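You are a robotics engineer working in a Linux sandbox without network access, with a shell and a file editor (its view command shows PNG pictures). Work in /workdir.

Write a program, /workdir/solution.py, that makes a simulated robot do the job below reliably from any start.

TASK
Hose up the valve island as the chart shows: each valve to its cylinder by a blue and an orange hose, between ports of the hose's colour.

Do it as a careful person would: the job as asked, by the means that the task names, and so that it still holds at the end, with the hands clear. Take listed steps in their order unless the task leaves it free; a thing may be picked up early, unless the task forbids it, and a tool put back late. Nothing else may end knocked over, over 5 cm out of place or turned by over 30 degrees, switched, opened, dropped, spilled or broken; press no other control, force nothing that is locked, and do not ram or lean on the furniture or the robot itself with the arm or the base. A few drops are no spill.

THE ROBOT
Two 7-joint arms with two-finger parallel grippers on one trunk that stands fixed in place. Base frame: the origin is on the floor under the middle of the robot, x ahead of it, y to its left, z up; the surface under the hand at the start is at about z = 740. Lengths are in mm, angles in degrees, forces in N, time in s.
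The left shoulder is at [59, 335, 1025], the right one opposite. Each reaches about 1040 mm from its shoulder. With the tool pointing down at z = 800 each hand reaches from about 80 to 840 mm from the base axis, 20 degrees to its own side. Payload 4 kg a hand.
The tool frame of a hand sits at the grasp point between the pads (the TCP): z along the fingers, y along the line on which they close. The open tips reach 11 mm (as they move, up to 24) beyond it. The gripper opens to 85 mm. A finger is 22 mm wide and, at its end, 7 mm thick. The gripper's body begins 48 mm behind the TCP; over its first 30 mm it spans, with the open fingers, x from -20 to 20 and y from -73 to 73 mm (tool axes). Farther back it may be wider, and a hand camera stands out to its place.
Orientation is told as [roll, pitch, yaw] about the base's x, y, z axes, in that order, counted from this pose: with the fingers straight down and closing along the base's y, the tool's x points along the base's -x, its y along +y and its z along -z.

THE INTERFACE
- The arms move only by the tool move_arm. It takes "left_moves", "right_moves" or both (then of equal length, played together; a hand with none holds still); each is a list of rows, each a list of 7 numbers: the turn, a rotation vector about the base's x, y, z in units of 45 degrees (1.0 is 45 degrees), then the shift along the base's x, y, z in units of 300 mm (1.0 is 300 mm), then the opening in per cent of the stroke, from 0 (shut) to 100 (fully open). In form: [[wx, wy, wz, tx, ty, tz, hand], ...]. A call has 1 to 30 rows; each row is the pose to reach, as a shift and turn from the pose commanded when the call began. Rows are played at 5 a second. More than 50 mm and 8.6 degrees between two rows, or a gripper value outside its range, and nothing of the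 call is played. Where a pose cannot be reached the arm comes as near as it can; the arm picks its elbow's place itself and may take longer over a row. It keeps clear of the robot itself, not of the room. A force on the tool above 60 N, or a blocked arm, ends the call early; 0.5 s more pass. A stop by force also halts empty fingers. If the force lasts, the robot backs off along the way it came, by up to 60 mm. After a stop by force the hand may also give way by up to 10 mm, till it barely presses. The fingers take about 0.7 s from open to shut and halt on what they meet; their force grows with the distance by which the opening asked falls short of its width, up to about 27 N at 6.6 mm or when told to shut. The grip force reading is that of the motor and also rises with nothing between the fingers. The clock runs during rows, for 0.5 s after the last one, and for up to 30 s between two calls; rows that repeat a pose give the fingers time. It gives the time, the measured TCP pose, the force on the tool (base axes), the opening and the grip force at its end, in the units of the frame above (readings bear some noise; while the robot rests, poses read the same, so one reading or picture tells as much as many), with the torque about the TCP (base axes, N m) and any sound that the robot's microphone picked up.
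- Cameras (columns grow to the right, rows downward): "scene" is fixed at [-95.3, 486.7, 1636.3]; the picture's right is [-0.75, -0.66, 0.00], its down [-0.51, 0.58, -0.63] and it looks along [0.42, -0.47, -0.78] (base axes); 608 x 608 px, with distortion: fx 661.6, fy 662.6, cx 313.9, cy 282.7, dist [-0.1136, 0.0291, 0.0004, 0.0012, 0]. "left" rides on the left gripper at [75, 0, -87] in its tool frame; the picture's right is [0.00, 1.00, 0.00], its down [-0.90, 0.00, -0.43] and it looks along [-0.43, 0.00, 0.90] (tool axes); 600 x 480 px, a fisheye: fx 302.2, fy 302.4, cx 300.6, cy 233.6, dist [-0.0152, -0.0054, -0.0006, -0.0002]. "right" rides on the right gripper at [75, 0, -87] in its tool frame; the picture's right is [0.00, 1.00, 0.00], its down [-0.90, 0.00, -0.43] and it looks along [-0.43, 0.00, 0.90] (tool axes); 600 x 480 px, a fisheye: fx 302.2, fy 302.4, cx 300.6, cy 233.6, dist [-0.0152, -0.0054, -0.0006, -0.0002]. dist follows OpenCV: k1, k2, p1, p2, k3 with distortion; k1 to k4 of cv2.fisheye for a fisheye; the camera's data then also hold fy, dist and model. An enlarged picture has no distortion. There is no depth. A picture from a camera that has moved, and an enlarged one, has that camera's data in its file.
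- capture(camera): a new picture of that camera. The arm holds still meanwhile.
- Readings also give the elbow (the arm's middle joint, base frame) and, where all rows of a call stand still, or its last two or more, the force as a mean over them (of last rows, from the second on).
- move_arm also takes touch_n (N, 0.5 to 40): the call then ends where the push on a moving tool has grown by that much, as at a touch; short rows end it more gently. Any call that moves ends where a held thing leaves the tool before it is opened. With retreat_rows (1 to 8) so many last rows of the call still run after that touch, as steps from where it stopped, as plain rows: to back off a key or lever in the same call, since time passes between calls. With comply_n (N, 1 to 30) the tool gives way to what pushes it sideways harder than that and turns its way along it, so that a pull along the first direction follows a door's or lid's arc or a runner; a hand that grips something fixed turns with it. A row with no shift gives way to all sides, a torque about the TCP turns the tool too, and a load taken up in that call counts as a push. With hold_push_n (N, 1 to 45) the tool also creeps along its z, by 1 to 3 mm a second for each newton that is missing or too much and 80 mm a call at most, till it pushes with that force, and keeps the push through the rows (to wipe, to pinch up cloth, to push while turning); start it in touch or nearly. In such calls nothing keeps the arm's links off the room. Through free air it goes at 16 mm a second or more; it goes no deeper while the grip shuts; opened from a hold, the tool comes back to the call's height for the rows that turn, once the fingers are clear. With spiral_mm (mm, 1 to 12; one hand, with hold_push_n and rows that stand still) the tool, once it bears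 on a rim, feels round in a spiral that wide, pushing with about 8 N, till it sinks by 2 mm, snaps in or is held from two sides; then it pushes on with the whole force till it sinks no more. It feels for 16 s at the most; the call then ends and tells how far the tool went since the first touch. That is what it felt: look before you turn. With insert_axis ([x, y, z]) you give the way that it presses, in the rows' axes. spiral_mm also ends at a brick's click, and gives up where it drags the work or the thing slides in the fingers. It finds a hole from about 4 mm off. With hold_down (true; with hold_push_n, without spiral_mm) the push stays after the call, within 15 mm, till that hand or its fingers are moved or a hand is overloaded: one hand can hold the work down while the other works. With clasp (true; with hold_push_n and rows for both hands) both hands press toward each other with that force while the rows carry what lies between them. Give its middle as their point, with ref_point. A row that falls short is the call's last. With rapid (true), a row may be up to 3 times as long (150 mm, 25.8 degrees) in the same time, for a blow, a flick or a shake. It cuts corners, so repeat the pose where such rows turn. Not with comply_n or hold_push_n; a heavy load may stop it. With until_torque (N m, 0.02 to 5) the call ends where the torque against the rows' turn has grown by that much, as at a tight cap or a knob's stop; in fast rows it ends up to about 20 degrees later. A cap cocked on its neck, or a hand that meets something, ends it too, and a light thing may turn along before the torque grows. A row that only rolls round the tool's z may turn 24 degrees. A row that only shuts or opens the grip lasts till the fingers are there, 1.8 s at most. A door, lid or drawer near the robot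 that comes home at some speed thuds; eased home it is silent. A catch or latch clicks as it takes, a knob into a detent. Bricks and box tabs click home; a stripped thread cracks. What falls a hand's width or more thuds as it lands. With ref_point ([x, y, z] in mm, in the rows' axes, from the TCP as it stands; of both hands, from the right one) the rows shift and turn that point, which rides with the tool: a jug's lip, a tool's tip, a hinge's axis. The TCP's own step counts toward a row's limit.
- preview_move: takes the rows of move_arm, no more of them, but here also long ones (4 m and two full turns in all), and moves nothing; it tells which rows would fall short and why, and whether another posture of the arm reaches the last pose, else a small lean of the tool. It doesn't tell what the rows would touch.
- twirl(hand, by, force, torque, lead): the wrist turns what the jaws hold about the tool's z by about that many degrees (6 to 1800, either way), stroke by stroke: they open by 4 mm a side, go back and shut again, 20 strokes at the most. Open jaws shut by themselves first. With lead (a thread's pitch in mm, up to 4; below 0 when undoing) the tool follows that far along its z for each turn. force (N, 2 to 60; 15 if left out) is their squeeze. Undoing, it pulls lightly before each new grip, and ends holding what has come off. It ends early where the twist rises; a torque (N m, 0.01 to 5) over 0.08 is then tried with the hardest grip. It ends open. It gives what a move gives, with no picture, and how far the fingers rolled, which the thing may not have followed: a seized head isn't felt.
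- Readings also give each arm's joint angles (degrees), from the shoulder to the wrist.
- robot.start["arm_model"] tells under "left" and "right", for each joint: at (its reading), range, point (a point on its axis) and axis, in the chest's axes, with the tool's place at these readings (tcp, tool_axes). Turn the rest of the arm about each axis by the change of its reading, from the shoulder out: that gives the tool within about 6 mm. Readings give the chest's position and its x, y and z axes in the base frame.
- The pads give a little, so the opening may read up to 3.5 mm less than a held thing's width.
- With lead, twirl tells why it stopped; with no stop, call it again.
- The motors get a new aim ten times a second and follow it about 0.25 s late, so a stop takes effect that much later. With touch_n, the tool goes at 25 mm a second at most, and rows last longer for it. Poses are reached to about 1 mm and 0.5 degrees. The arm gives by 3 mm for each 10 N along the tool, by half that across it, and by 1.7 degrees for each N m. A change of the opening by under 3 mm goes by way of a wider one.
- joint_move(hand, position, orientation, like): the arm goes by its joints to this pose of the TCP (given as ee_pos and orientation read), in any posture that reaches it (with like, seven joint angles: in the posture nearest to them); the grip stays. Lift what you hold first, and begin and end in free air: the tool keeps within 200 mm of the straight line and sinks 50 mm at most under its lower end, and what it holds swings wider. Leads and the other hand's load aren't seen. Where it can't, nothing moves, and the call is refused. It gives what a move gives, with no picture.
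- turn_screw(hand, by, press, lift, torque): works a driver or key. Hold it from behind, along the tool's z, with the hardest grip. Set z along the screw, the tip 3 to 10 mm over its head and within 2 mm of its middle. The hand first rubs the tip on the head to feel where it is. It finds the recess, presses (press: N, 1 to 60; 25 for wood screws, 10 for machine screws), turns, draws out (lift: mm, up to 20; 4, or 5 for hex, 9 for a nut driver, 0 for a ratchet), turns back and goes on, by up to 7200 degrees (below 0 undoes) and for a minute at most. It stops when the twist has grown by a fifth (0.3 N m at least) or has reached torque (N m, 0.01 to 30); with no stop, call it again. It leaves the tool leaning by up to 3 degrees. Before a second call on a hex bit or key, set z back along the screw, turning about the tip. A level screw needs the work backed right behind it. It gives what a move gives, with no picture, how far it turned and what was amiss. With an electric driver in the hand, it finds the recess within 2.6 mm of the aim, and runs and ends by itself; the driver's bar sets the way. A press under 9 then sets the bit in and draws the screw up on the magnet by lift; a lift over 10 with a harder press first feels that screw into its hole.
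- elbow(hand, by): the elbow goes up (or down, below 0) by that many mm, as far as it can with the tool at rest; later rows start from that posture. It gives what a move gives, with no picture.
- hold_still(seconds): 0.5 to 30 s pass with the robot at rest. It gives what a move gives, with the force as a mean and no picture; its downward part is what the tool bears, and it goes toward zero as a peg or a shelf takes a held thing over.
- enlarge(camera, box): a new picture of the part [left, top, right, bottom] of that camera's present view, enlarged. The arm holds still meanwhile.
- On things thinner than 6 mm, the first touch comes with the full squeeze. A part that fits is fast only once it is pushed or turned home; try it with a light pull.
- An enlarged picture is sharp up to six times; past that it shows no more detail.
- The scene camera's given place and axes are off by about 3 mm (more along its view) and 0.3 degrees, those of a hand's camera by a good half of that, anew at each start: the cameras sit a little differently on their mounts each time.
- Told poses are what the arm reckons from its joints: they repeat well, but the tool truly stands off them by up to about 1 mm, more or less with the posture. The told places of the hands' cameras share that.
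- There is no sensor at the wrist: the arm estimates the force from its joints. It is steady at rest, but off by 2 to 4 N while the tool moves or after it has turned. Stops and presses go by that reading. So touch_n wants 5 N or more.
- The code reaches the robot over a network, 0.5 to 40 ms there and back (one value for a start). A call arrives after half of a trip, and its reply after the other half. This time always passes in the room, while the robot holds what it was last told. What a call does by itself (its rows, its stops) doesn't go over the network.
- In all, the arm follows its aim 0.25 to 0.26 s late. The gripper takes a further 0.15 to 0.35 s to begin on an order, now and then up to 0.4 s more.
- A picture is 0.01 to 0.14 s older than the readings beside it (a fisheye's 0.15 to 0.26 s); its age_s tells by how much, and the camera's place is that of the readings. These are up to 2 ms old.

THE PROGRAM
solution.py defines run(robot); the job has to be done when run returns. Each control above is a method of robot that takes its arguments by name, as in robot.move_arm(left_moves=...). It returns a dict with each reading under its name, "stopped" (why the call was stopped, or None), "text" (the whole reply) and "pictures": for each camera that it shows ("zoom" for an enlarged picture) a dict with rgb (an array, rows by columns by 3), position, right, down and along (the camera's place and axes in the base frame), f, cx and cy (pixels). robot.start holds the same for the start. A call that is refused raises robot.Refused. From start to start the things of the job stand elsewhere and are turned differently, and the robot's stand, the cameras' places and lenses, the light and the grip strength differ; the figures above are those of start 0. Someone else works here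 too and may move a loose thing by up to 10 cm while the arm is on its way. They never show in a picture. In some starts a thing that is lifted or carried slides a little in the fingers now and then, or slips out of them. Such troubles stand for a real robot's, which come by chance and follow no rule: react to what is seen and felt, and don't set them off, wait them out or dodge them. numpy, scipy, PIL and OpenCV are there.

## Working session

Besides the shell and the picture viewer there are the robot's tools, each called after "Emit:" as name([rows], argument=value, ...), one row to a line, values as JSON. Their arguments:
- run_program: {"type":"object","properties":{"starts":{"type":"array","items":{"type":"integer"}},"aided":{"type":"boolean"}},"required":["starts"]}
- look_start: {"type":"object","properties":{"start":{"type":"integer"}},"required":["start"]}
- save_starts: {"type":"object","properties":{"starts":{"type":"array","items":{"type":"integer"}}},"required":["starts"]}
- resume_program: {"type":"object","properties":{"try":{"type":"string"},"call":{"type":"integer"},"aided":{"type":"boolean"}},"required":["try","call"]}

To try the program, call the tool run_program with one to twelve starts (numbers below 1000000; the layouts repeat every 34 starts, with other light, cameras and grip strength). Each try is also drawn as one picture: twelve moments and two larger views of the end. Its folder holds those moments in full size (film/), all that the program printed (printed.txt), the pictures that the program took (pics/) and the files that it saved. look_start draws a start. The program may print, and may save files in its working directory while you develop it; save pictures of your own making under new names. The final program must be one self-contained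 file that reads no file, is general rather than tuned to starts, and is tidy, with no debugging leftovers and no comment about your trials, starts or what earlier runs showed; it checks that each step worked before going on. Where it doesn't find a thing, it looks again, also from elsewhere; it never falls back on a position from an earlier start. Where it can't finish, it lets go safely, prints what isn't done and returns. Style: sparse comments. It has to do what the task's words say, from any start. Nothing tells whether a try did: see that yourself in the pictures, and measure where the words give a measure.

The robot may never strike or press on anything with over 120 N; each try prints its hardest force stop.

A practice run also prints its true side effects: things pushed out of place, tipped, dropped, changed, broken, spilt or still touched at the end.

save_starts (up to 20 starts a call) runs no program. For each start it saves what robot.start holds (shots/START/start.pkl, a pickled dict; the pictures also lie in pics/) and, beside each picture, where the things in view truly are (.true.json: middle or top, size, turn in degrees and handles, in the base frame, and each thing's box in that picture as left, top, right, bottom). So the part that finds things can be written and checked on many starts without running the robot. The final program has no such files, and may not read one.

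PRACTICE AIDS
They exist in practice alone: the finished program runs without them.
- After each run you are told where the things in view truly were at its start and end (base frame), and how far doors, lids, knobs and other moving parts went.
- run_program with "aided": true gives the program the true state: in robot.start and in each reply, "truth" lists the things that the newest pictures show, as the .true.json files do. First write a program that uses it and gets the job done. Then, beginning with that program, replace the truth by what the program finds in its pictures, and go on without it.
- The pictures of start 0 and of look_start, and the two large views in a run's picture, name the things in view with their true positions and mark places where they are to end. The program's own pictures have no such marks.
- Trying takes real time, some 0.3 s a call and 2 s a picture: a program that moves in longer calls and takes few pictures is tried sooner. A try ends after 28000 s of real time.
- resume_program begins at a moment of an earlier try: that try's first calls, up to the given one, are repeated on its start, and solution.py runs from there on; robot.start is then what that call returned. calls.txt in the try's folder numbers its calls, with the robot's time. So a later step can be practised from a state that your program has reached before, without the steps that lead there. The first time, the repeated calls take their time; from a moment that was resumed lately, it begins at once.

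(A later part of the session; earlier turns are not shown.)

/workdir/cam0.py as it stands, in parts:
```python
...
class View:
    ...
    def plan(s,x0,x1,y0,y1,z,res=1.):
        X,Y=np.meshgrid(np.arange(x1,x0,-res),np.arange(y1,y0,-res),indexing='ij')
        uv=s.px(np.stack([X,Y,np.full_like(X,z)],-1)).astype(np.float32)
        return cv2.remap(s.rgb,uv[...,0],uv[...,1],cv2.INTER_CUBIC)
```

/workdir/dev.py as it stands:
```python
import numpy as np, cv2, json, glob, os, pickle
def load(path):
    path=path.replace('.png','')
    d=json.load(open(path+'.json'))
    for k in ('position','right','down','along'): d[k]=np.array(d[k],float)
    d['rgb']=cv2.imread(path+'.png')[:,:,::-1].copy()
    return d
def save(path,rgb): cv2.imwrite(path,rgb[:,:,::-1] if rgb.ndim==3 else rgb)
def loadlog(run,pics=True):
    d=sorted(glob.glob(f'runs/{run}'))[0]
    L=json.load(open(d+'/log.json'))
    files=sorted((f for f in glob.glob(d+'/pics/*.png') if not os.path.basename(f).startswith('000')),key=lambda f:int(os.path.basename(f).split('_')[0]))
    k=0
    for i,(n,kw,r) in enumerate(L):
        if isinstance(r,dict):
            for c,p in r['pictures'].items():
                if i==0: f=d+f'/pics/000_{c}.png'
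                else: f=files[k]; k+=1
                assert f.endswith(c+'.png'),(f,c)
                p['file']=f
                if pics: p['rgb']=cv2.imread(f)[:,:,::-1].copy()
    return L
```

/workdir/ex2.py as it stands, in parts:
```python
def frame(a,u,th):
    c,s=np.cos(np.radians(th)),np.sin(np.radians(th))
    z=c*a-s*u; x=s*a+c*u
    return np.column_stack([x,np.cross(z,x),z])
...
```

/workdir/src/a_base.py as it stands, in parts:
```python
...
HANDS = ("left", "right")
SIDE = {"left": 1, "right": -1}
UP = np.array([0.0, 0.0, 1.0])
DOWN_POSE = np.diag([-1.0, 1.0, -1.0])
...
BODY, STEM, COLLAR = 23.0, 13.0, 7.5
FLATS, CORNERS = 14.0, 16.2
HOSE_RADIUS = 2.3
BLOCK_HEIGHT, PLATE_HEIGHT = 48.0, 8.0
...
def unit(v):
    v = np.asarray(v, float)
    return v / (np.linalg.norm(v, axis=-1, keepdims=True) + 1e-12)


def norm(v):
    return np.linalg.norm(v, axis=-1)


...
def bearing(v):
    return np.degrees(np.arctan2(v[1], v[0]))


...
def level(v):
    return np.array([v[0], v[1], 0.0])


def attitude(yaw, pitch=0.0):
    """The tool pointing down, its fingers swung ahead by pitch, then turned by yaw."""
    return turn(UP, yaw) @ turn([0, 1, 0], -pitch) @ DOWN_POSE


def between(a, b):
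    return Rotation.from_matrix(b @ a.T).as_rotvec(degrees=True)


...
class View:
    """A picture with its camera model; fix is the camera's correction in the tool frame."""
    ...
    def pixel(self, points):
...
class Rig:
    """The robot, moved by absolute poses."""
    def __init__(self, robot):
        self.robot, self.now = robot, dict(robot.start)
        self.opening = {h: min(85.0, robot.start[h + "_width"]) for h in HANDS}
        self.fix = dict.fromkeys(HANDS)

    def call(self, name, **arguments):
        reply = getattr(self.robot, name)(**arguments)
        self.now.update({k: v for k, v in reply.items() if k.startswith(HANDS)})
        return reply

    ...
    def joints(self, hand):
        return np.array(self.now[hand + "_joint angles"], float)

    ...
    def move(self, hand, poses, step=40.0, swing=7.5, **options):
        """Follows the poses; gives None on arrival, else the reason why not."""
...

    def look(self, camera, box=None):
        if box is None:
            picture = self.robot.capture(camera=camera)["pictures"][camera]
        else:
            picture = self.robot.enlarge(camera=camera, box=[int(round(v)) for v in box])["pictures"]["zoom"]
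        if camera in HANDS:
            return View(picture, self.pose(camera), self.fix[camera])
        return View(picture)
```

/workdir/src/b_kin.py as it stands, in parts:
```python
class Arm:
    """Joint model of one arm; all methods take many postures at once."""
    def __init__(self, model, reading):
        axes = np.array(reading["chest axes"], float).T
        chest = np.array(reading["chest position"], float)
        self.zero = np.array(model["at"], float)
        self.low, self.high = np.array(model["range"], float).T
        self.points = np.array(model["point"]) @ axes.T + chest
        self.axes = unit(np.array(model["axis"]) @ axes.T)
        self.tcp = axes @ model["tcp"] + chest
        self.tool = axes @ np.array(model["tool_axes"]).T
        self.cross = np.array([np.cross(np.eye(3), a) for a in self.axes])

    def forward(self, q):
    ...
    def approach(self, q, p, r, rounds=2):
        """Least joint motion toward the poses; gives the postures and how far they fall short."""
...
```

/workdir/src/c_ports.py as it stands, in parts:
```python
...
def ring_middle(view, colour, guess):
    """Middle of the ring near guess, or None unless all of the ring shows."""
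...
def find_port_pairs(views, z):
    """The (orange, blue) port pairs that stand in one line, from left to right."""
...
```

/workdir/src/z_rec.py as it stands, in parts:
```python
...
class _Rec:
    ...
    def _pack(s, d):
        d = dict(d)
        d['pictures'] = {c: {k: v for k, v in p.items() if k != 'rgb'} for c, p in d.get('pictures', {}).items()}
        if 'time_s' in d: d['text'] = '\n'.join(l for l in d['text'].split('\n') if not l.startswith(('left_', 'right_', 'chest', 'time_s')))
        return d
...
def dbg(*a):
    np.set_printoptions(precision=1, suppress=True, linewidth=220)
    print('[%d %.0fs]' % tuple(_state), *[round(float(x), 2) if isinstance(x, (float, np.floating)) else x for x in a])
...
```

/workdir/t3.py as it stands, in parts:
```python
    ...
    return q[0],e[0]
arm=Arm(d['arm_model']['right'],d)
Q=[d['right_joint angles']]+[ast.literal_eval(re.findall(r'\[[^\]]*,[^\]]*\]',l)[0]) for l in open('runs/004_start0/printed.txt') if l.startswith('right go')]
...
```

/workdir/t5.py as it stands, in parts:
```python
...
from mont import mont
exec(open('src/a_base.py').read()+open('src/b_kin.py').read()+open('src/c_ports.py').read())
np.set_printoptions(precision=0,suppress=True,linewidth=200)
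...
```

View /workdir/tmp/b.png

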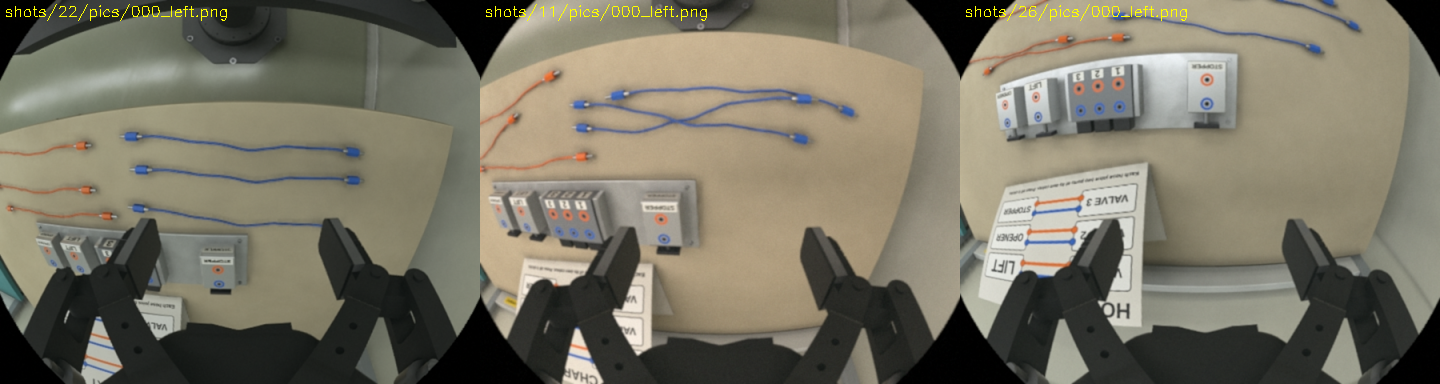

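```bash
cd /workdir; cat > src/d_plan.py <<'E'


def box_distance(points, low, high):
    """Signed distance from the points to the nearest of the boxes."""
    out = np.maximum(low - points[..., None, :], points[..., None, :] - high)
    return (norm(np.maximum(out, 0)) + np.minimum(out.max(-1), 0)).min(-1)


def finger_reach(opening):
    return 24.0 - 13.0 * (max(opening - 10.0, 0.0) / 75.0) ** 2


def hand_balls(opening):
    """The hand as balls (x, y, z, radius) in the tool frame."""
    y, tip = opening / 2, finger_reach(opening)
    half = [(x, y + 3.5, tip - back, 3.5) for x in (-7.5, 0, 7.5) for back in (3.5, 11, 19)]
    half += [(x, y + 7, tip - back, 7) for x in (-5, 5) for back in (27, 37)]
    half += [(0, y + 13, tip - 52, 14), (0, 0.5 * y + 20, -52, 21), (0, 0.3 * y + 46, -68, 19), (55, 25, -165, 32)]
    middle = [(0, 0, -92, 42), (0, 0, -125, 42), (83, 0, -99, 25), (60, 0, -115, 25), (-52, 0, -115, 28)]
    middle += [(0, 0, z, 50) for z in (-170, -220, -270, -310)]
    return np.array(half + [(a, -b, c, r) for a, b, c, r in half] + middle, float)


class Bench:
    """The plate with its ports and what stands around it; local axes are ahead, left and up."""

    def __init__(self, pairs):
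        self.pairs = pairs
        flat = (pairs - pairs.mean(0))[..., :2].reshape(-1, 2)
        left = np.linalg.svd(flat)[2][0]
        self.left = np.append(left * np.sign(left[1]), 0.0)
        self.ahead = np.cross(self.left, UP)
        self.axes = np.array([self.ahead, self.left, UP])
        across = pairs[:, 0] @ self.left
        first = int(np.argmin(across[:-2] - across[2:]))
        self.valves = [first, first + 1, first + 2]
        self.cylinders = [i for i in range(len(pairs)) if i not in self.valves]
        self.origin = level(pairs[first + 1, 0])
        self.top = pairs[..., 2].mean()
        self.table = self.top - BLOCK_HEIGHT
        self.filled, self.arches = set(), []

    def local(self, points):
        return (np.asarray(points, float) - self.origin) @ self.axes.T

    def world(self, ahead, left, z):
        return self.origin + np.array([ahead, left, z]) @ self.axes

    def port(self, key):
        return self.pairs[key[0], ("orange", "blue").index(key[1])]

    def solid_distance(self, points):
        u = self.local(self.pairs[:, 0])[:, 1]
        boxes = [(-53, u.min() - 50, 0, 66, u.max() + 52, self.table + PLATE_HEIGHT)]
        boxes += [(-36, left - 30, 0, 82, left + 30, self.top) for left in u]
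        for ahead, left, _ in (self.local(self.port(key)) for key in self.filled):
            boxes.append((ahead - 8, left - 8, 0, ahead + 8, left + 8, self.top + BODY + COLLAR))
        boxes, p = np.array(boxes), self.local(points)
        ahead, left, height = p[..., 0], p[..., 1], p[..., 2] - self.table
        chart = np.maximum(np.maximum(0.89 * (80 - ahead) + 0.45 * height, height - 285), np.abs(left) - 450)
        return np.min([box_distance(p, boxes[:, :3], boxes[:, 3:]), height, chart, 800 - left, 440 - ahead], 0)

    def add_arch(self, first, second):
        a, b = (self.port(key) + (BODY + COLLAR) * UP for key in (first, second))
        t = np.linspace(0, np.pi, 30)[:, None]
        rise = np.sqrt(max(HOSE ** 2 - norm(b - a) ** 2, 0)) * 0.42
        self.arches.append(a + (b - a) * (1 - np.cos(t)) / 2 + rise * np.sin(t) * UP)

    def arch_distance(self, points):
        if not self.arches:
            return np.full(points.shape[:-1], 1e3)
        return cKDTree(np.vstack(self.arches)).query(points)[0]


class Planner:
    """Rates paths of a hand by how the arm would follow them, and takes the arm to where they begin."""

    TRUNK = (np.array([[-85, -425, 820], [-70, -70, 0], [-20, -35, 0], [-90, -170, 1480]], float),
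             np.array([[145, 425, 897], [90, 70, 897], [60, 35, 1500], [150, 170, 1800]], float))
    COMFORT = np.array([20.0, 15.0, 20.0, 9.0, 20.0, 15.0, 20.0])

    def __init__(self, rig):
        self.rig, self.bench = rig, None
        start = rig.robot.start
        self.arms = {h: Arm(start["arm_model"][h], start) for h in HANDS}
        self.seeds = np.random.default_rng(0).uniform(-1, 1, (120, 7)) * [120, 60, 120, 30, 170, 100, 170]
        self.seeds += [0, 25, 0, 95, 0, 0, 0]
        self.parked = {}

    def limbs(self, hand, q):
        """Points along the upper arm, the forearm and the hand."""
        tcp, _, points, _ = self.arms[hand].forward(q)
        t = np.array([0.25, 0.5, 0.75, 1.0])[:, None]
        ends = points[:, 1], points[:, 3], points[:, 5], tcp + 0.2 * (points[:, 5] - tcp)
        return np.concatenate([a[:, None] + (b - a)[:, None] * t for a, b in zip(ends, ends[1:])], 1)

    def strain(self, hand, q, other=None):
        """The cost of postures: joints near their ends and links near things."""
        arm, peer = self.arms[hand], HANDS[hand == "left"]
        margin = np.minimum(q - arm.low, arm.high - q)
        limbs = self.limbs(hand, q)
        peer_limbs = self.limbs(peer, (self.rig.joints(peer) if other is None else other)[None])[0]
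        posts = np.array([self.arms[h].points[1] - z * UP for h in HANDS for z in (0, 80)])
        own = np.concatenate([limbs[:, :4], np.broadcast_to(posts, (len(q), 4, 3))], 1)
        gaps = [box_distance(limbs[:, 1:], *self.TRUNK).min(1) - 55,
                norm(limbs[:, :, None] - peer_limbs).min((1, 2)) - 135,
                norm(limbs[:, 7:, None] - own[:, None]).min((1, 2)) - 115]
        if self.bench:
            gaps.append(self.bench.solid_distance(limbs[:, :9]).min(1) - 65)
        gap = np.min(gaps, 0)
        cost = (np.maximum(1 - margin / self.COMFORT, 0) ** 2).sum(1) * 10 + np.maximum(1 - gap / 50, 0) ** 2 * 10
        cost += np.maximum(1150 - limbs[:, 3, 2], 0) / 40
        return np.where((margin.min(1) < 1) | (gap < 0), np.inf, cost)

    def postures(self, hand, pose):
        """Different postures of the arm that reach the pose."""
        seeds = np.vstack([self.rig.joints(hand), self.seeds])
        q, short = self.arms[hand].approach(seeds, *pose, rounds=22)
        kept = []
        for one in q[short < 1]:
            if all(np.abs(one - other).max() > 18 for other in kept):
                kept.append(one)
        return np.array(kept).reshape(-1, 7)

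    @staticmethod
    def sampled(paths, step=35.0, swing=7.0):
        """Paths with equally many waypoints as arrays of finely spaced poses."""
        p = np.array([[pose[0] for pose in path] for path in paths])
        r = np.array([[pose[1] for pose in path] for path in paths])
        places, turns = [p[:, 0]], [r[:, 0]]
        for k in range(p.shape[1] - 1):
            shift = p[:, k + 1] - p[:, k]
            w = Rotation.from_matrix(r[:, k + 1] @ r[:, k].transpose(0, 2, 1)).as_rotvec(degrees=True)
            n = int(np.ceil(max(norm(shift).max() / step, norm(w).max() / swing, 1)))
            for t in np.arange(1, n + 1) / n:
                places.append(p[:, k] + t * shift)
                turns.append(Rotation.from_rotvec(t * w, degrees=True).as_matrix() @ r[:, k])
        return np.stack(places, 1), np.stack(turns, 1)

    def hand_cost(self, paths, opening):
        """Per path, the cost of the hand's nearness to solid things and to laid hoses."""
        if self.bench is None:
            return np.zeros(len(paths))
        p, r = self.sampled(paths, 15.0)
        balls = hand_balls(opening)
        centres = p[:, :, None] + np.einsum("nkij,bj->nkbi", r, balls[:, :3])
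        gap = np.array([(self.bench.solid_distance(c) - balls[:, 3]).min() for c in centres])
        brush = np.maximum(8 - (self.bench.arch_distance(centres) - balls[:, 3]).min((1, 2)), 0)
        return np.where(gap < 0, np.inf, brush ** 2 / 60)

    def follow(self, hand, paths, q, which, other=None):
        """Runs posture q[i] along paths[which[i]]; gives the costs and the last postures."""
        p, r = self.sampled(paths)
        q, worst = q.copy(), np.zeros(len(q))
        for k in range(p.shape[1]):
            live = np.flatnonzero(np.isfinite(worst))
            if not len(live):
                break
            new, short = self.arms[hand].approach(q[live], p[which[live], k], r[which[live], k])
            jump = np.maximum(np.abs(new - q[live]).max(1) - 15, 0) / 4
            cost = np.where(short > 6, np.inf, self.strain(hand, new, other) + jump)
            q[live], worst[live] = new, np.maximum(worst[live], cost)
        return worst, q

    def rank(self, hand, paths, opening, extra=0.0):
        """(cost, index of path, first posture) for paths that begin at one pose, best first."""
        costs = self.hand_cost(paths, opening) + extra
        good = np.flatnonzero(np.isfinite(costs))
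        starts = self.postures(hand, paths[0][0]) if len(good) else []
        if not len(starts):
            return []
        which, q = np.repeat(good, len(starts)), np.tile(starts, (len(good), 1))
        worst, _ = self.follow(hand, paths, q, which, self.parked.get(HANDS[hand == "left"]))
        total = worst + costs[which] + np.abs(q - self.rig.joints(hand)).max(1) / 200
        return [(total[i], which[i], q[i]) for i in np.argsort(total) if np.isfinite(total[i])]

    def direct(self, hand, paths):
        """Costs and last postures for following each path from where the arm is."""
        paths = [[self.rig.pose(hand)] + list(path) for path in paths]
        q = np.tile(self.rig.joints(hand), (len(paths), 1))
        worst, q = self.follow(hand, paths, q, np.arange(len(paths)))
        return worst + self.hand_cost(paths, self.rig.opening[hand]), q

    def swing_is_clear(self, hand, start, goal):
        q = start + np.linspace(0, 1, 25)[:, None] * (goal - start)
        tcp, tool, _, _ = self.arms[hand].forward(q)
        limbs = self.limbs(hand, q)
        if self.bench is None:
            return True
        balls = hand_balls(self.rig.opening[hand])
        centres = tcp[:, None] + np.einsum("kij,bj->kbi", tool, balls[:, :3])
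        gap = np.minimum(self.bench.solid_distance(centres), self.bench.arch_distance(centres)) - balls[:, 3]
        return gap[1:].min() > 10 and self.bench.solid_distance(limbs).min() > 62

    def swing(self, hand, q, pose=None):
        """Takes the arm to posture q by its joints."""
        if not self.swing_is_clear(hand, self.rig.joints(hand), q):
            return False
        p, r = pose or [x[0] for x in self.arms[hand].forward(q[None])[:2]]
        angles = Rotation.from_matrix(r @ DOWN_POSE).as_euler("xyz", degrees=True)
        try:
            self.rig.call("joint_move", hand=hand, position=p.tolist(), orientation=angles.tolist(), like=q.tolist())
        except self.rig.robot.Refused:
            return False
        return norm(self.rig.pose(hand)[0] - p) < 8

    def go(self, hand, pose, posture=None):
        """Takes an empty hand through free air to the pose, in that posture if one is given."""
        cost, q = self.direct(hand, [[pose]])
        if cost[0] < 6 and (posture is None or np.abs(q[0] - posture).max() < 8):
            if self.rig.move(hand, [pose], step=48, swing=8.3) is None:
                return True
        if posture is None:
            q = self.postures(hand, pose)
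            cost = self.strain(hand, q) + np.abs(q - self.rig.joints(hand)).max(1) / 60 if len(q) else []
            choices = [q[i] for i in np.argsort(cost)[:4] if np.isfinite(cost[i])]
        else:
            choices = [posture]
        if any(self.swing(hand, q, pose) for q in choices):
            return True
        if not choices or hand not in self.parked or not self.swing(hand, self.parked[hand]):
            return False
        return any(self.swing(hand, q, pose) for q in choices)

    def choose_parking(self):
        for hand in HANDS:
            pose = np.array([300.0, 410.0 * SIDE[hand], 1220.0]), attitude(180)
            q = self.postures(hand, pose)
            self.parked[hand] = q[np.argmin(np.abs(q[:, 2:5:2]).sum(1) + np.abs(q[:, 0]) + np.abs(q[:, 6]))]

    def park(self, hand):
        """Takes the hand up and to its own side, out of the other's way."""
        goal = self.parked[hand]
        if np.abs(self.rig.joints(hand) - goal).max() < 25 or self.swing(hand, goal):
            return True
        p, r = (x[0] for x in self.arms[hand].forward(goal[None])[:2])
        here, tool = self.rig.pose(hand)
        upright = attitude(bearing(tool[:, 1]) - 90)
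        ways = [[(np.array([*at[:2], max(here[2], z)]), turned)]
                for z in (1100, 1200) for at in (here, (here + p) / 2, p) for turned in (tool, upright)]
        costs, ends = self.direct(hand, ways)
        for i in np.argsort(costs):
            if np.isfinite(costs[i]) and self.swing_is_clear(hand, ends[i], goal):
                self.rig.move(hand, ways[i], step=48)
                break
        return self.swing(hand, goal) or self.go(hand, (p, r))

    def viewing_pose(self, hand, eye, target, yaw):
        """The pose from which the camera at eye has the target in the part that the fingers leave free."""
        picture = self.rig.robot.start["pictures"][hand]
        start = self.rig.start_pose[hand]
        mount = start[1].T @ (picture["position"] - start[0])
        sight = start[1].T @ unit(picture["along"] - 0.33 * np.array(picture["down"]))
        r = attitude(yaw)
        r = Rotation.align_vectors([unit(target - eye)], [r @ sight])[0].as_matrix() @ r
        return eye - r @ mount, r

    def view_from(self, hand, eyes, target, yaws=range(0, 360, 30)):
        """Takes the hand's camera to the first of the eyes that it can reach, aimed at the target."""
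        for eye in eyes:
            poses = [self.viewing_pose(hand, eye, target, yaw) for yaw in yaws]
            poses.sort(key=lambda pose: norm(between(pose[1], self.rig.pose(hand)[1])))
            cost = self.direct(hand, [[pose] for pose in poses])[0] + np.arange(len(poses)) * 0.5
            best = int(np.argmin(cost))
            order = [best] if cost[best] < 6 else range(len(poses))
            free = self.hand_cost([[pose] for pose in poses], self.rig.opening[hand]) == 0
            if any(free[i] and self.go(hand, poses[i]) for i in order):
                return True
        return False
E
python3 - <<'E'
s=open('src/a_base.py').read()
s=s.replace("HOSE_RADIUS = 2.3","HOSE, HOSE_RADIUS = 335.0, 2.3")
s=s.replace("        self.fix = dict.fromkeys(HANDS)\n","        self.fix = dict.fromkeys(HANDS)\n        self.start_pose = {h: self.pose(h) for h in HANDS}\n")
s=s.replace('''    def look(self, camera, box=None):
        if box is None:
            picture = self.robot.capture(camera=camera)["pictures"][camera]
        else:
            picture = self.robot.enlarge(camera=camera, box=[int(round(v)) for v in box])["pictures"]["zoom"]
        if camera in HANDS:
            return View(picture, self.pose(camera), self.fix[camera])
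        return View(picture)
''','''    def camera(self, hand):
        """The hand's camera where it is now, without a new picture."""
        picture, (p0, r0), (p, r) = dict(self.robot.start["pictures"][hand]), self.start_pose[hand], self.pose(hand)
        picture["position"] = p + r @ r0.T @ (picture["position"] - p0)
        picture.update({k: r @ r0.T @ picture[k] for k in ("right", "down", "along")})
        return View(picture, (p, r), self.fix[hand])

    def look(self, hand, target=None, radius=0.0):
        """A new picture, enlarged around the target if there is one."""
        if target is None:
            picture = self.robot.capture(camera=hand)["pictures"][hand]
        else:
            camera = self.camera(hand)
            half = camera.focal * np.arctan2(radius, norm(target - camera.origin))
            size = np.array(camera.rgb.shape[1::-1])
            middle = np.clip(camera.pixel(target), 10, size - 10)
            box = [*np.maximum(middle - half, 0), *np.minimum(middle + half, size)]
            picture = self.robot.enlarge(camera=hand, box=[int(v) for v in box])["pictures"]["zoom"]
        return View(picture, self.pose(hand), self.fix[hand])
''')
open('src/a_base.py','w').write(s)
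E
cat > ex4.py <<'E'

def run(robot):
    import time
    rig=Rig(robot); plan=Planner(rig)
    pairs=find_port_pairs([View(robot.start['pictures'][h]) for h in HANDS],788)
    b=plan.bench=Bench(pairs); plan.choose_parking(); dbg(plan.parked)
    for h in HANDS: dbg(h,plan.park(h),rig.joints(h))
    for h in HANDS:
        s=SIDE[h]
        for (ta,tl),(ea,el,ez),yaw in [((20,90*s),(-30,100*s,230),180),((20,60*s),(-110,140*s,200),90*s),((20,0),(-60,150*s,210),240*s),((20,40*s),(-130,20*s,210),30*s)]:
            t0=time.process_time()
            tl-=25; el-=25
            ok=plan.view_from(h,[b.world(ea-k*40,el+k*50*s,b.top+ez+k*15) for k in range(4)],b.world(ta,tl,b.top),[yaw,yaw+30,yaw-30])
            dbg(h,ok,rig.pose(h)[0],rig.joints(h),time.process_time()-t0)
            if ok: rig.look(h)
        for u in (420*s,140*s):
            for du in (70*s,-70*s):
                t0=time.process_time()
                tg=b.world(-110,u,b.table)
                ok=plan.view_from(h,[b.world(-110-k*50,u+du,b.table+400) for k in range(3)],tg)
                dbg(h,ok,rig.pose(h)[0],rig.joints(h),time.process_time()-t0)
                if ok: rig.look(h,tg,195)
        if h=='right':
            tg=b.world(220,0,b.table+130)
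            ok=plan.view_from(h,[b.world(-60-k*50,-60,b.table+420) for k in range(3)],tg,[180,150,210]); rig.look(h)
            dbg(h,ok,rig.pose(h)[0],rig.joints(h))
        dbg(h,plan.park(h),rig.joints(h))
E
cat src/a_base.py src/b_kin.py src/c_ports.py src/d_plan.py ex4.py src/z_rec.py > solution.py
```

```text
(no output)
```

Emit:
run_program(starts=[11,20,12])

```text
start 11: the program ran to its end; ended at 75 s after 38 calls; force stops 0; side effects: none; picture: runs/007_start11/film.png
truly, at the start (base frame, mm): blue air hose middle [477.0, 104.0, 743.0]; blue hose plug middle [475.0, -81.0, 747.0], turned 4.0 degrees; blue hose plug middle [496.0, 288.0, 747.0], turned -14.0 degrees; blue air hose middle [514.0, 26.0, 743.0]; blue hose plug middle [522.0, -155.0, 747.0], turned -10.0 degrees; blue hose plug middle [483.0, 207.0, 750.0], turned 5.0 degrees; blue air hose middle [518.0, 26.0, 744.0]; blue hose plug middle [482.0, -155.0, 747.0], turned -7.0 degrees; blue hose plug middle [548.0, 209.0, 747.0], turned -11.0 degrees; orange air hose middle [546.0, -510.0, 743.0]; orange hose plug middle [481.0, -337.0, 747.0], turned 19.0 degrees; orange hose plug middle [599.0, -687.0, 747.0], turned 19.0 degrees; orange air hose middle [457.0, -394.0, 743.0]; orange hose plug middle [420.0, -213.0, 747.0], turned 9.0 degrees; orange hose plug middle [481.0, -577.0, 747.0], turned 10.0 degrees; orange air hose middle [584.0, -345.0, 743.0]
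truly, at the end (base frame, mm): blue air hose middle [477.0, 104.0, 743.0]; blue hose plug middle [475.0, -81.0, 747.0], turned 4.0 degrees; blue hose plug middle [496.0, 288.0, 747.0], turned -14.0 degrees; blue air hose middle [514.0, 26.0, 743.0]; blue hose plug middle [522.0, -155.0, 747.0], turned -10.0 degrees; blue hose plug middle [483.0, 207.0, 750.0], turned 5.0 degrees; blue air hose middle [518.0, 26.0, 744.0]; blue hose plug middle [482.0, -155.0, 747.0], turned -7.0 degrees; blue hose plug middle [548.0, 209.0, 747.0], turned -11.0 degrees; orange air hose middle [546.0, -510.0, 743.0]; orange hose plug middle [481.0, -337.0, 747.0], turned 19.0 degrees; orange hose plug middle [599.0, -687.0, 747.0], turned 19.0 degrees; orange air hose middle [457.0, -394.0, 743.0]; orange hose plug middle [420.0, -213.0, 747.0], turned 9.0 degrees; orange hose plug middle [481.0, -577.0, 747.0], turned 10.0 degrees; orange air hose middle [584.0, -345.0, 743.0]
[0 0s] {'left': array([  1.8,  -7.5,  16.5,  81.1,   2.2, 106.1,  15.2]), 'right': array([  1.8,  -7.5,  16.5,  81.1,   2.2, 106.1,  15.2])}
[1 8s] left True [ -0.5  -7.4  14.6  81.    2.1 106.1  15.8]
[2 16s] right True [ -1.4  -7.3  14.   81.1   1.8 106.1  15.6]
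[3 20s] left True [ 599.  -133.4  910.7] [ 44.5  50.7  -3.3  56.   17.4  58.8 -54.2] 0.13
[5 22s] left True [589.3 -68.6 878.7] [ 47.   38.7  15.  105.2  49.1 -10.5 -28.2] 0.07
[7 26s] left True [ 585.8 -164.9  926.8] [ 32.9  41.1 -13.1  84.2   7.2  17.1 -81.1] 0.12
[9 31s] left True [ 622.  -146.7  943.6] [ 36.9  52.3 -30.5  58.1  55.7  62.1  48.5] 0.1
[11 34s] left True [ 593.8  325.  1035.6] [-31.8  45.9 -56.9  59.1  20.3  90.6 106. ] 0.15
[13 36s] left True [ 593.5  218.9 1055.4] [ -4.7  43.6 -46.8  51.1  31.5 100.   89.6] 0.07
[15 38s] left True [ 593.3   45.2 1036. ] [  1.1  49.  -53.3  50.   22.5  87.2  81.4] 0.09
[17 40s] left True [ 529.4  -62.  1054.4] [ 33.8  47.7 -30.5  36.7  28.   99.8   9.8] 0.1
[19 44s] left True [  1.8  -7.6  16.7  81.1   2.1 106.1  15.3]
[20 47s] right True [ 598.4 -325.7  909.4] [  4.6  27.    8.3 102.4 -12.9  32.   12. ] 0.06
[22 49s] right True [ 591.2 -388.2  877.9] [-63.8  50.9 -57.3 112.6  11.6  10.9  79. ] 0.09
[24 53s] right True [ 583.7 -290.9  923.9] [-40.3  33.8 -35.6 107.9 -34.1  28.7   6. ] 0.12
[26 58s] right True [ 649.1 -252.   955.9] [  57.5   48.8   81.    97.9  -63.    51.8 -142. ] 0.13
[28 61s] right True [ 557.7 -612.6 1055. ] [-11.9  43.8  50.7  49.6 -34.5  99.8 -42. ] 0.09
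[30 63s] right True [ 558.8 -506.  1034.1] [ 23.8  37.8  63.9  75.5 -19.5  76.3 -55.5] 0.08
[32 65s] right True [ 558.5 -332.4 1054.9] [ 29.3  33.7  58.4  71.7 -30.6  90.5 -65.5] 0.07
[34 66s] right True [ 558.9 -225.6 1033.6] [ 51.9  42.2  64.5  68.6 -20.1  88.3 -84.6] 0.08
[37 69s] right True [ 635.4 -213.8 1056.5] [ 42.9  13.9  33.9 112.7 -15.9   6.1 -32.4]
[38 75s] right True [  3.3  -7.9  17.8  81.4   2.3 105.7  14.7]

start 20: the program ran to its end; ended at 88 s after 38 calls; force stops 0; side effects: none; picture: runs/007_start20/film.png
truly, at the start (base frame, mm): blue air hose middle [346.0, 298.0, 744.0]; blue hose plug middle [381.0, 117.0, 747.0], turned 21.0 degrees; blue hose plug middle [324.0, 482.0, 747.0], turned 3.0 degrees; blue air hose middle [362.0, 202.0, 743.0]; blue hose plug middle [315.0, 23.0, 747.0], turned -13.0 degrees; blue hose plug middle [398.0, 383.0, 747.0], turned -13.0 degrees; blue air hose middle [405.0, 167.0, 743.0]; blue hose plug middle [360.0, -13.0, 747.0], turned -13.0 degrees; blue hose plug middle [443.0, 348.0, 747.0], turned -13.0 degrees; orange air hose middle [258.0, -245.0, 743.0]; orange hose plug middle [259.0, -60.0, 747.0], turned -2.0 degrees; orange hose plug middle [245.0, -429.0, 747.0], turned -2.0 degrees; orange air hose middle [316.0, -331.0, 743.0]; orange hose plug middle [326.0, -146.0, 747.0], turned -5.0 degrees; orange hose plug middle [296.0, -514.0, 747.0], turned -5.0 degrees; orange air hose middle [375.0, -314.0, 743.0]
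truly, at the end (base frame, mm): blue air hose middle [346.0, 298.0, 744.0]; blue hose plug middle [381.0, 117.0, 747.0], turned 21.0 degrees; blue hose plug middle [324.0, 482.0, 747.0], turned 3.0 degrees; blue air hose middle [362.0, 202.0, 743.0]; blue hose plug middle [315.0, 23.0, 747.0], turned -13.0 degrees; blue hose plug middle [398.0, 383.0, 747.0], turned -13.0 degrees; blue air hose middle [405.0, 167.0, 743.0]; blue hose plug middle [360.0, -13.0, 747.0], turned -13.0 degrees; blue hose plug middle [443.0, 348.0, 747.0], turned -13.0 degrees; orange air hose middle [258.0, -245.0, 743.0]; orange hose plug middle [259.0, -60.0, 747.0], turned -2.0 degrees; orange hose plug middle [245.0, -429.0, 747.0], turned -2.0 degrees; orange air hose middle [316.0, -331.0, 743.0]; orange hose plug middle [326.0, -146.0, 747.0], turned -5.0 degrees; orange hose plug middle [296.0, -514.0, 747.0], turned -5.0 degrees; orange air hose middle [375.0, -314.0, 743.0]
[0 0s] {'left': array([  1.8,  -7.5,  16.5,  81.1,   2.2, 106.1,  15.2]), 'right': array([  1.8,  -7.5,  16.5,  81.1,   2.2, 106.1,  15.2])}
[1 8s] left True [  0.7  -7.5  15.4  81.1   2.4 106.1  15.3]
[2 16s] right True [  0.4  -7.5  15.5  81.2   2.  106.   15.5]
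[3 19s] left True [399.   22.5 910.7] [ 38.1  21.8 -16.9 112.4  34.4  37.3 -79.6] 0.11
[5 23s] left True [443.6  89.3 913.1] [-10.5  21.4 -43.1 133.4 149.1   7.1 -48.8] 0.08
[7 30s] left True [433.8 -28.4 959.2] [ 33.9  16.9  -5.  114.7 154.5 -18.8  71.5] 0.14
[9 37s] left True [447.5 -48.2 957.3] [ 25.   42.  -58.7  91.7  67.   76.3  78.7] 0.1
[11 40s] left True [ 422.5  423.8 1045.6] [-64.   50.6 -97.4  85.8  38.2 100.2 151.8] 0.16
[13 42s] left True [ 423.7  317.7 1045.7] [-38.8  38.5 -85.4  89.6  39.8  99.6 131.3] 0.12
[15 44s] left True [ 423.6  143.3 1045.7] [-27.   42.9 -88.1  86.6  31.7  86.4 122.4] 0.14
[17 45s] left True [ 423.7   38.3 1045.6] [ 11.6  45.7 -68.2  64.   38.4 105.7 109.9] 0.13
[19 51s] left True [ -0.9  -7.4  14.1  81.1   2.2 106.   15.5]
[20 54s] right True [ 400.6 -168.6  910.4] [ 33.3  10.1   1.6 128.9  19.3  24.3 -48.8] 0.05
[22 59s] right True [ 442.9 -236.1  911.1] [-50.   22.  -51.5 136.7 104.6 -10.6  22.3] 0.25
[24 63s] right True [ 435.9 -118.3  957.9] [-26.1  14.8 -47.8 124.4 154.6 -20.7  91.4] 0.13
[26 68s] right True [ 421.  -153.1  942.3] [ -5.4  13.  -52.1 130.1  65.3  33.5  26. ] 0.11
[28 72s] right True [ 391.3 -575.4 1035.2] [-81.2  50.  -85.8  77.4  34.   99.1 122.3] 0.09
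[30 73s] right True [ 391.8 -468.8 1054.7] [-73.5  32.3 -87.6  93.7  34.9  90.  102.8] 0.12
[32 75s] right True [ 391.1 -294.8 1035.5] [-65.2  34.9 -90.8 100.6  19.1  76.8  91.8] 0.09
[34 77s] right True [ 390.5 -189.4 1054.5] [-25.2  26.8 -75.   91.3  25.8  87.4  67.3] 0.12
[37 82s] right True [ 440.2 -121.4 1049.6] [-40.4 -15.2 -68.  133.3   3.2   2.5  -4.5]
[38 88s] right True [  0.6  -7.5  15.4  81.1   2.3 106.1  15.1]

start 12: the program ran to its end; ended at 81 s after 38 calls; force stops 0; side effects: none; picture: runs/007_start12/film.png
truly, at the start (base frame, mm): blue air hose middle [387.0, 224.0, 744.0]; blue hose plug middle [368.0, 41.0, 747.0], turned -8.0 degrees; blue hose plug middle [383.0, 408.0, 747.0], turned -1.0 degrees; blue air hose middle [382.0, 136.0, 743.0]; blue hose plug middle [378.0, -48.0, 747.0], turned 1.0 degrees; blue hose plug middle [374.0, 320.0, 747.0], turned -2.0 degrees; blue air hose middle [517.0, 182.0, 743.0]; blue hose plug middle [493.0, -1.0, 747.0], turned -6.0 degrees; blue hose plug middle [529.0, 366.0, 747.0], turned -6.0 degrees; orange air hose middle [346.0, -393.0, 743.0]; orange hose plug middle [328.0, -209.0, 747.0], turned 4.0 degrees; orange hose plug middle [352.0, -577.0, 747.0], turned 4.0 degrees; orange air hose middle [417.0, -373.0, 744.0]; orange hose plug middle [422.0, -189.0, 747.0], turned -4.0 degrees; orange hose plug middle [401.0, -557.0, 747.0], turned -3.0 degrees; orange air hose middle [418.0, -281.0, 743.0]
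truly, at the end (base frame, mm): blue air hose middle [387.0, 224.0, 744.0]; blue hose plug middle [368.0, 41.0, 747.0], turned -8.0 degrees; blue hose plug middle [383.0, 408.0, 747.0], turned -1.0 degrees; blue air hose middle [382.0, 136.0, 743.0]; blue hose plug middle [378.0, -48.0, 747.0], turned 1.0 degrees; blue hose plug middle [374.0, 320.0, 747.0], turned -2.0 degrees; blue air hose middle [517.0, 182.0, 743.0]; blue hose plug middle [493.0, -1.0, 747.0], turned -6.0 degrees; blue hose plug middle [529.0, 366.0, 747.0], turned -6.0 degrees; orange air hose middle [346.0, -393.0, 743.0]; orange hose plug middle [328.0, -209.0, 747.0], turned 4.0 degrees; orange hose plug middle [352.0, -577.0, 747.0], turned 4.0 degrees; orange air hose middle [417.0, -373.0, 744.0]; orange hose plug middle [422.0, -189.0, 747.0], turned -4.0 degrees; orange hose plug middle [401.0, -557.0, 747.0], turned -3.0 degrees; orange air hose middle [418.0, -281.0, 743.0]
[0 0s] {'left': array([  1.8,  -7.5,  16.5,  81.1,   2.2, 106.1,  15.2]), 'right': array([  1.8,  -7.5,  16.5,  81.1,   2.2, 106.1,  15.2])}
[1 9s] left True [ -1.3  -7.4  14.4  81.    1.6 106.1  16. ]
[2 16s] right True [ -0.8  -7.3  14.5  81.    1.9 106.2  15.5]
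[3 19s] left True [496.  -31.7 910.7] [ 41.4  32.6  -7.3  92.1  24.3  43.  -63.2] 0.12
[5 23s] left True [541.8  35.5 913.3] [ -1.1  31.5 -37.2 114.5  76.9   8.1  24.8] 0.09
[7 28s] left True [482.3 -64.  925.4] [ 27.4  26.6 -15.7 114.1  -4.4   1.3 -69.6] 0.13
[9 34s] left True [520.1 -47.9 943.7] [ 28.8  35.8 -35.1  92.9  61.1  52.3  30.2] 0.13
[11 37s] left True [ 488.8  424.6 1036.3] [-55.7  38.1 -63.6  77.3  17.6  86.7 116.2] 0.15
[13 39s] left True [ 488.8  317.8 1055. ] [-31.1  29.6 -58.4  80.   26.9  88.8  93. ] 0.12
[15 41s] left True [ 490.2  144.4 1036.6] [-23.6  35.2 -63.6  81.5  16.2  75.5  83.9] 0.13
[17 42s] left True [ 490.2   37.9 1054. ] [ 13.6  41.1 -49.5  57.4  29.4  97.8  66. ] 0.12
[19 46s] left True [  1.5  -7.7  16.4  81.2   2.1 106.   15.4]
[20 49s] right True [ 497.5 -221.5  910. ] [ 17.7  17.7   2.3 117.7   5.2  25.6 -20.1] 0.05
[22 51s] right True [ 487.4 -286.7  877.6] [-53.2  35.6 -46.9 137.1  43.8 -14.5  35.8] 0.08
[24 55s] right True [ 484.7 -190.2  927. ] [-46.6  30.  -59.8 126.8 -13.9   9.2 -24.9] 0.11
[26 59s] right True [ 546.  -154.6  955.8] [  -0.2   26.1  -42.2  106.8 -123.2  -46.   -75.3] 0.08
[28 62s] right True [ 523.7 -577.1 1044.5] [ -49.5   48.5  -54.8   48.6 -150.4 -105.6   11.2] 0.15
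[30 64s] right True [ 523.  -471.1 1045.7] [ -36.4   36.5  -51.2   69.4 -144.1  -95.   -11.9] 0.09
[32 66s] right True [ 522.8 -295.9 1044.4] [ -32.    38.4  -59.1   71.  -159.7  -90.4  -20.8] 0.08
[34 68s] right True [ 521.9 -190.9 1044.4] [  -2.    39.6  -49.2   63.2 -148.3 -100.3  -41.3] 0.12
[37 72s] right True [ 534.2 -112.  1060.7] [-19.6  23.7 -76.9 117.2 -92.5 -52.9  39.6]
[38 81s] right True [ -2.2  -7.5  13.3  81.1   1.8 106.   16.1]
```

```bash
cd /workdir; cat >> src/c_ports.py <<'E'


def calibrate(views, pairs):
    """Fits the ports and both cameras' mounts to the views (hand, view); gives them and each port's count."""
    ports = pairs.reshape(-1, 3).copy()
    n = len(ports)
    fix = np.zeros((2, 6))
    for _ in range(3):
        seen = []
        for hand, view in views:
            fixed = View(view.picture, view.tool, fix[HANDS.index(hand)])
            middles = [ring_middle(fixed, ("orange", "blue")[i % 2], p) for i, p in enumerate(ports)]
            index = [i for i, m in enumerate(middles) if m is not None]
            seen.append((index, fixed.pixel(np.reshape([middles[i] for i in index], (-1, 3)))))

        def unpack(x):
            return np.column_stack([x[:2 * n].reshape(n, 2), np.full(n, x[2 * n])]), x[2 * n + 1:].reshape(-1, 6)

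        def misfit(x):
            places, shifts = unpack(x)
            out = [(shifts[:2] / [1.5, 1.5, 1.5, 0.2, 0.2, 0.2]).ravel(),
                   (shifts[2:] / [0.4, 0.4, 0.4, 0.06, 0.06, 0.06]).ravel(), (places - ports).ravel() / 30]
            for k, ((hand, view), (index, pixels)) in enumerate(zip(views, seen)):
                moved = View(view.picture, view.tool, shifts[HANDS.index(hand)] + shifts[2 + k])
                out.append((moved.pixel(places[index]) - pixels).ravel() / 0.25)
            return np.concatenate(out)

        guess = np.concatenate([ports[:, :2].ravel(), ports[:1, 2], fix.ravel(), np.zeros(6 * len(views))])
        fit = least_squares(misfit, guess, loss="soft_l1", f_scale=2.0, max_nfev=15)
        ports, shifts = unpack(fit.x)
        fix = shifts[:2]
    counts = np.bincount([i for index, _ in seen for i in index], minlength=n)
    dbg("calibration", np.std(fit.fun[-2 * counts.sum():]) * 0.25, shifts[2:, :3].std(0), counts)
    return ports.reshape(-1, 2, 3), dict(zip(HANDS, fix)), counts
E
cat >> dev.py <<'E'
SRC=['a_base','b_kin','c_ports','d_plan','e_plugs','f_chart','g_job']
def code(): return ''.join(open(f'src/{n}.py').read() for n in SRC if os.path.exists(f'src/{n}.py'))
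def dbg(*a): print(*a)
def logviews(L,View,fix=None):
    from scipy.spatial.transform import Rotation
    now=dict(L[0][2]); out=[]
    for i,(n,kw,r) in enumerate(L):
        if i==0 or not isinstance(r,dict): continue
        now.update(r)
        if n in('capture','enlarge') and kw['camera']!='scene':
            h=kw['camera']; tool=(np.array(now[h+'_ee_pos']),Rotation.from_euler('xyz',now[h+'_orientation'],degrees=True).as_matrix()@np.diag([-1,1,-1.]))
            out.append((i,h,View(list(r['pictures'].values())[0],tool,fix and fix[h])))
    return out
E
cat > t6.py <<'E'
from dev import *; import time
exec(code()); np.set_printoptions(precision=2,suppress=True,linewidth=200)
for s in (11,20,12):
    L=loadlog(f'007_start{s}'); V=logviews(L,View)
    cal=[(h,v) for i,h,v in V if v.fisheye][:8]
    pairs=find_port_pairs([View(L[0][2]['pictures'][h]) for h in HANDS],788)
    t=time.time(); P,fix,c=calibrate(cal,pairs); print(time.time()-t)
    print(P[:,0].T,P[:,1].T[:2],fix,sep='\n')
    for h in HANDS:
        v=[v for i,hh,v in V if hh==h][0]; print(h,v.tool[1].T@(v.origin-v.tool[0])+fix[h][:3])
    pickle.dump((P,fix),open(f'tmp/cal{s}.pkl','wb'))
E
python3 t6.py
```

```text
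calibration 0.04841770411770328 [0.21 0.28 0.28] [5 4 8 8 8 8 8 8 7 7 4 4]
2.778789520263672
[[ 670.18  670.08  670.07  670.02  669.92  669.85]
 [ -14.73 -162.53 -200.7  -238.85 -341.25 -436.59]
 [ 788.39  788.39  788.39  788.39  788.39  788.39]]
[[ 710.38  710.26  710.2   710.21  710.05  709.94]
 [ -14.86 -162.56 -200.7  -238.88 -341.27 -436.63]]
{'left': array([ 0.62,  0.25,  2.5 ,  0.07,  0.1 , -0.14]), 'right': array([ 1.54, -0.18, -1.31, -0.08,  0.03,  0.03])}
left [ 75.67   0.6  -84.66]
right [ 75.81   1.17 -90.04]
calibration 0.04876192641447799 [0.32 0.25 0.12] [4 5 8 8 8 8 8 8 6 7 4 6]
2.7290258407592773
[[ 469.65  470.02  470.11  470.19  470.45  470.65]
 [ 134.11  -11.46  -49.15  -86.83 -188.02 -282.31]
 [ 789.47  789.47  789.47  789.47  789.47  789.47]]
[[ 509.22  509.66  509.78  509.84  510.07  510.29]
 [ 134.18  -11.37  -49.07  -86.76 -187.94 -282.2 ]]
{'left': array([ 0.98,  0.06, -0.55,  0.11, -0.14, -0.23]), 'right': array([-0.6 , -1.01,  0.46, -0.26, -0.11, -0.08])}
left [ 76.16  -0.45 -87.8 ]
right [ 75.76  -2.38 -87.1 ]
calibration 0.047688851276332656 [0.41 0.26 0.25] [3 6 8 8 8 8 8 8 6 8 3 4]
2.2048275470733643
[[ 569.23  569.62  569.74  569.85  570.1   570.42]
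 [  84.15  -61.82  -99.6  -137.39 -238.94 -333.64]
 [ 788.62  788.62  788.62  788.62  788.62  788.62]]
[[ 608.86  609.37  609.51  609.62  609.93  610.2 ]
 [  84.15  -61.76  -99.55 -137.32 -238.85 -333.6 ]]
{'left': array([-0.46,  1.23, -0.1 , -0.1 , -0.03, -0.12]), 'right': array([ 0.42,  2.18, -0.87, -0.09, -0.06, -0.03])}
left [ 74.74   0.8  -87.1 ]
right [ 76.54   1.15 -88.67]
```

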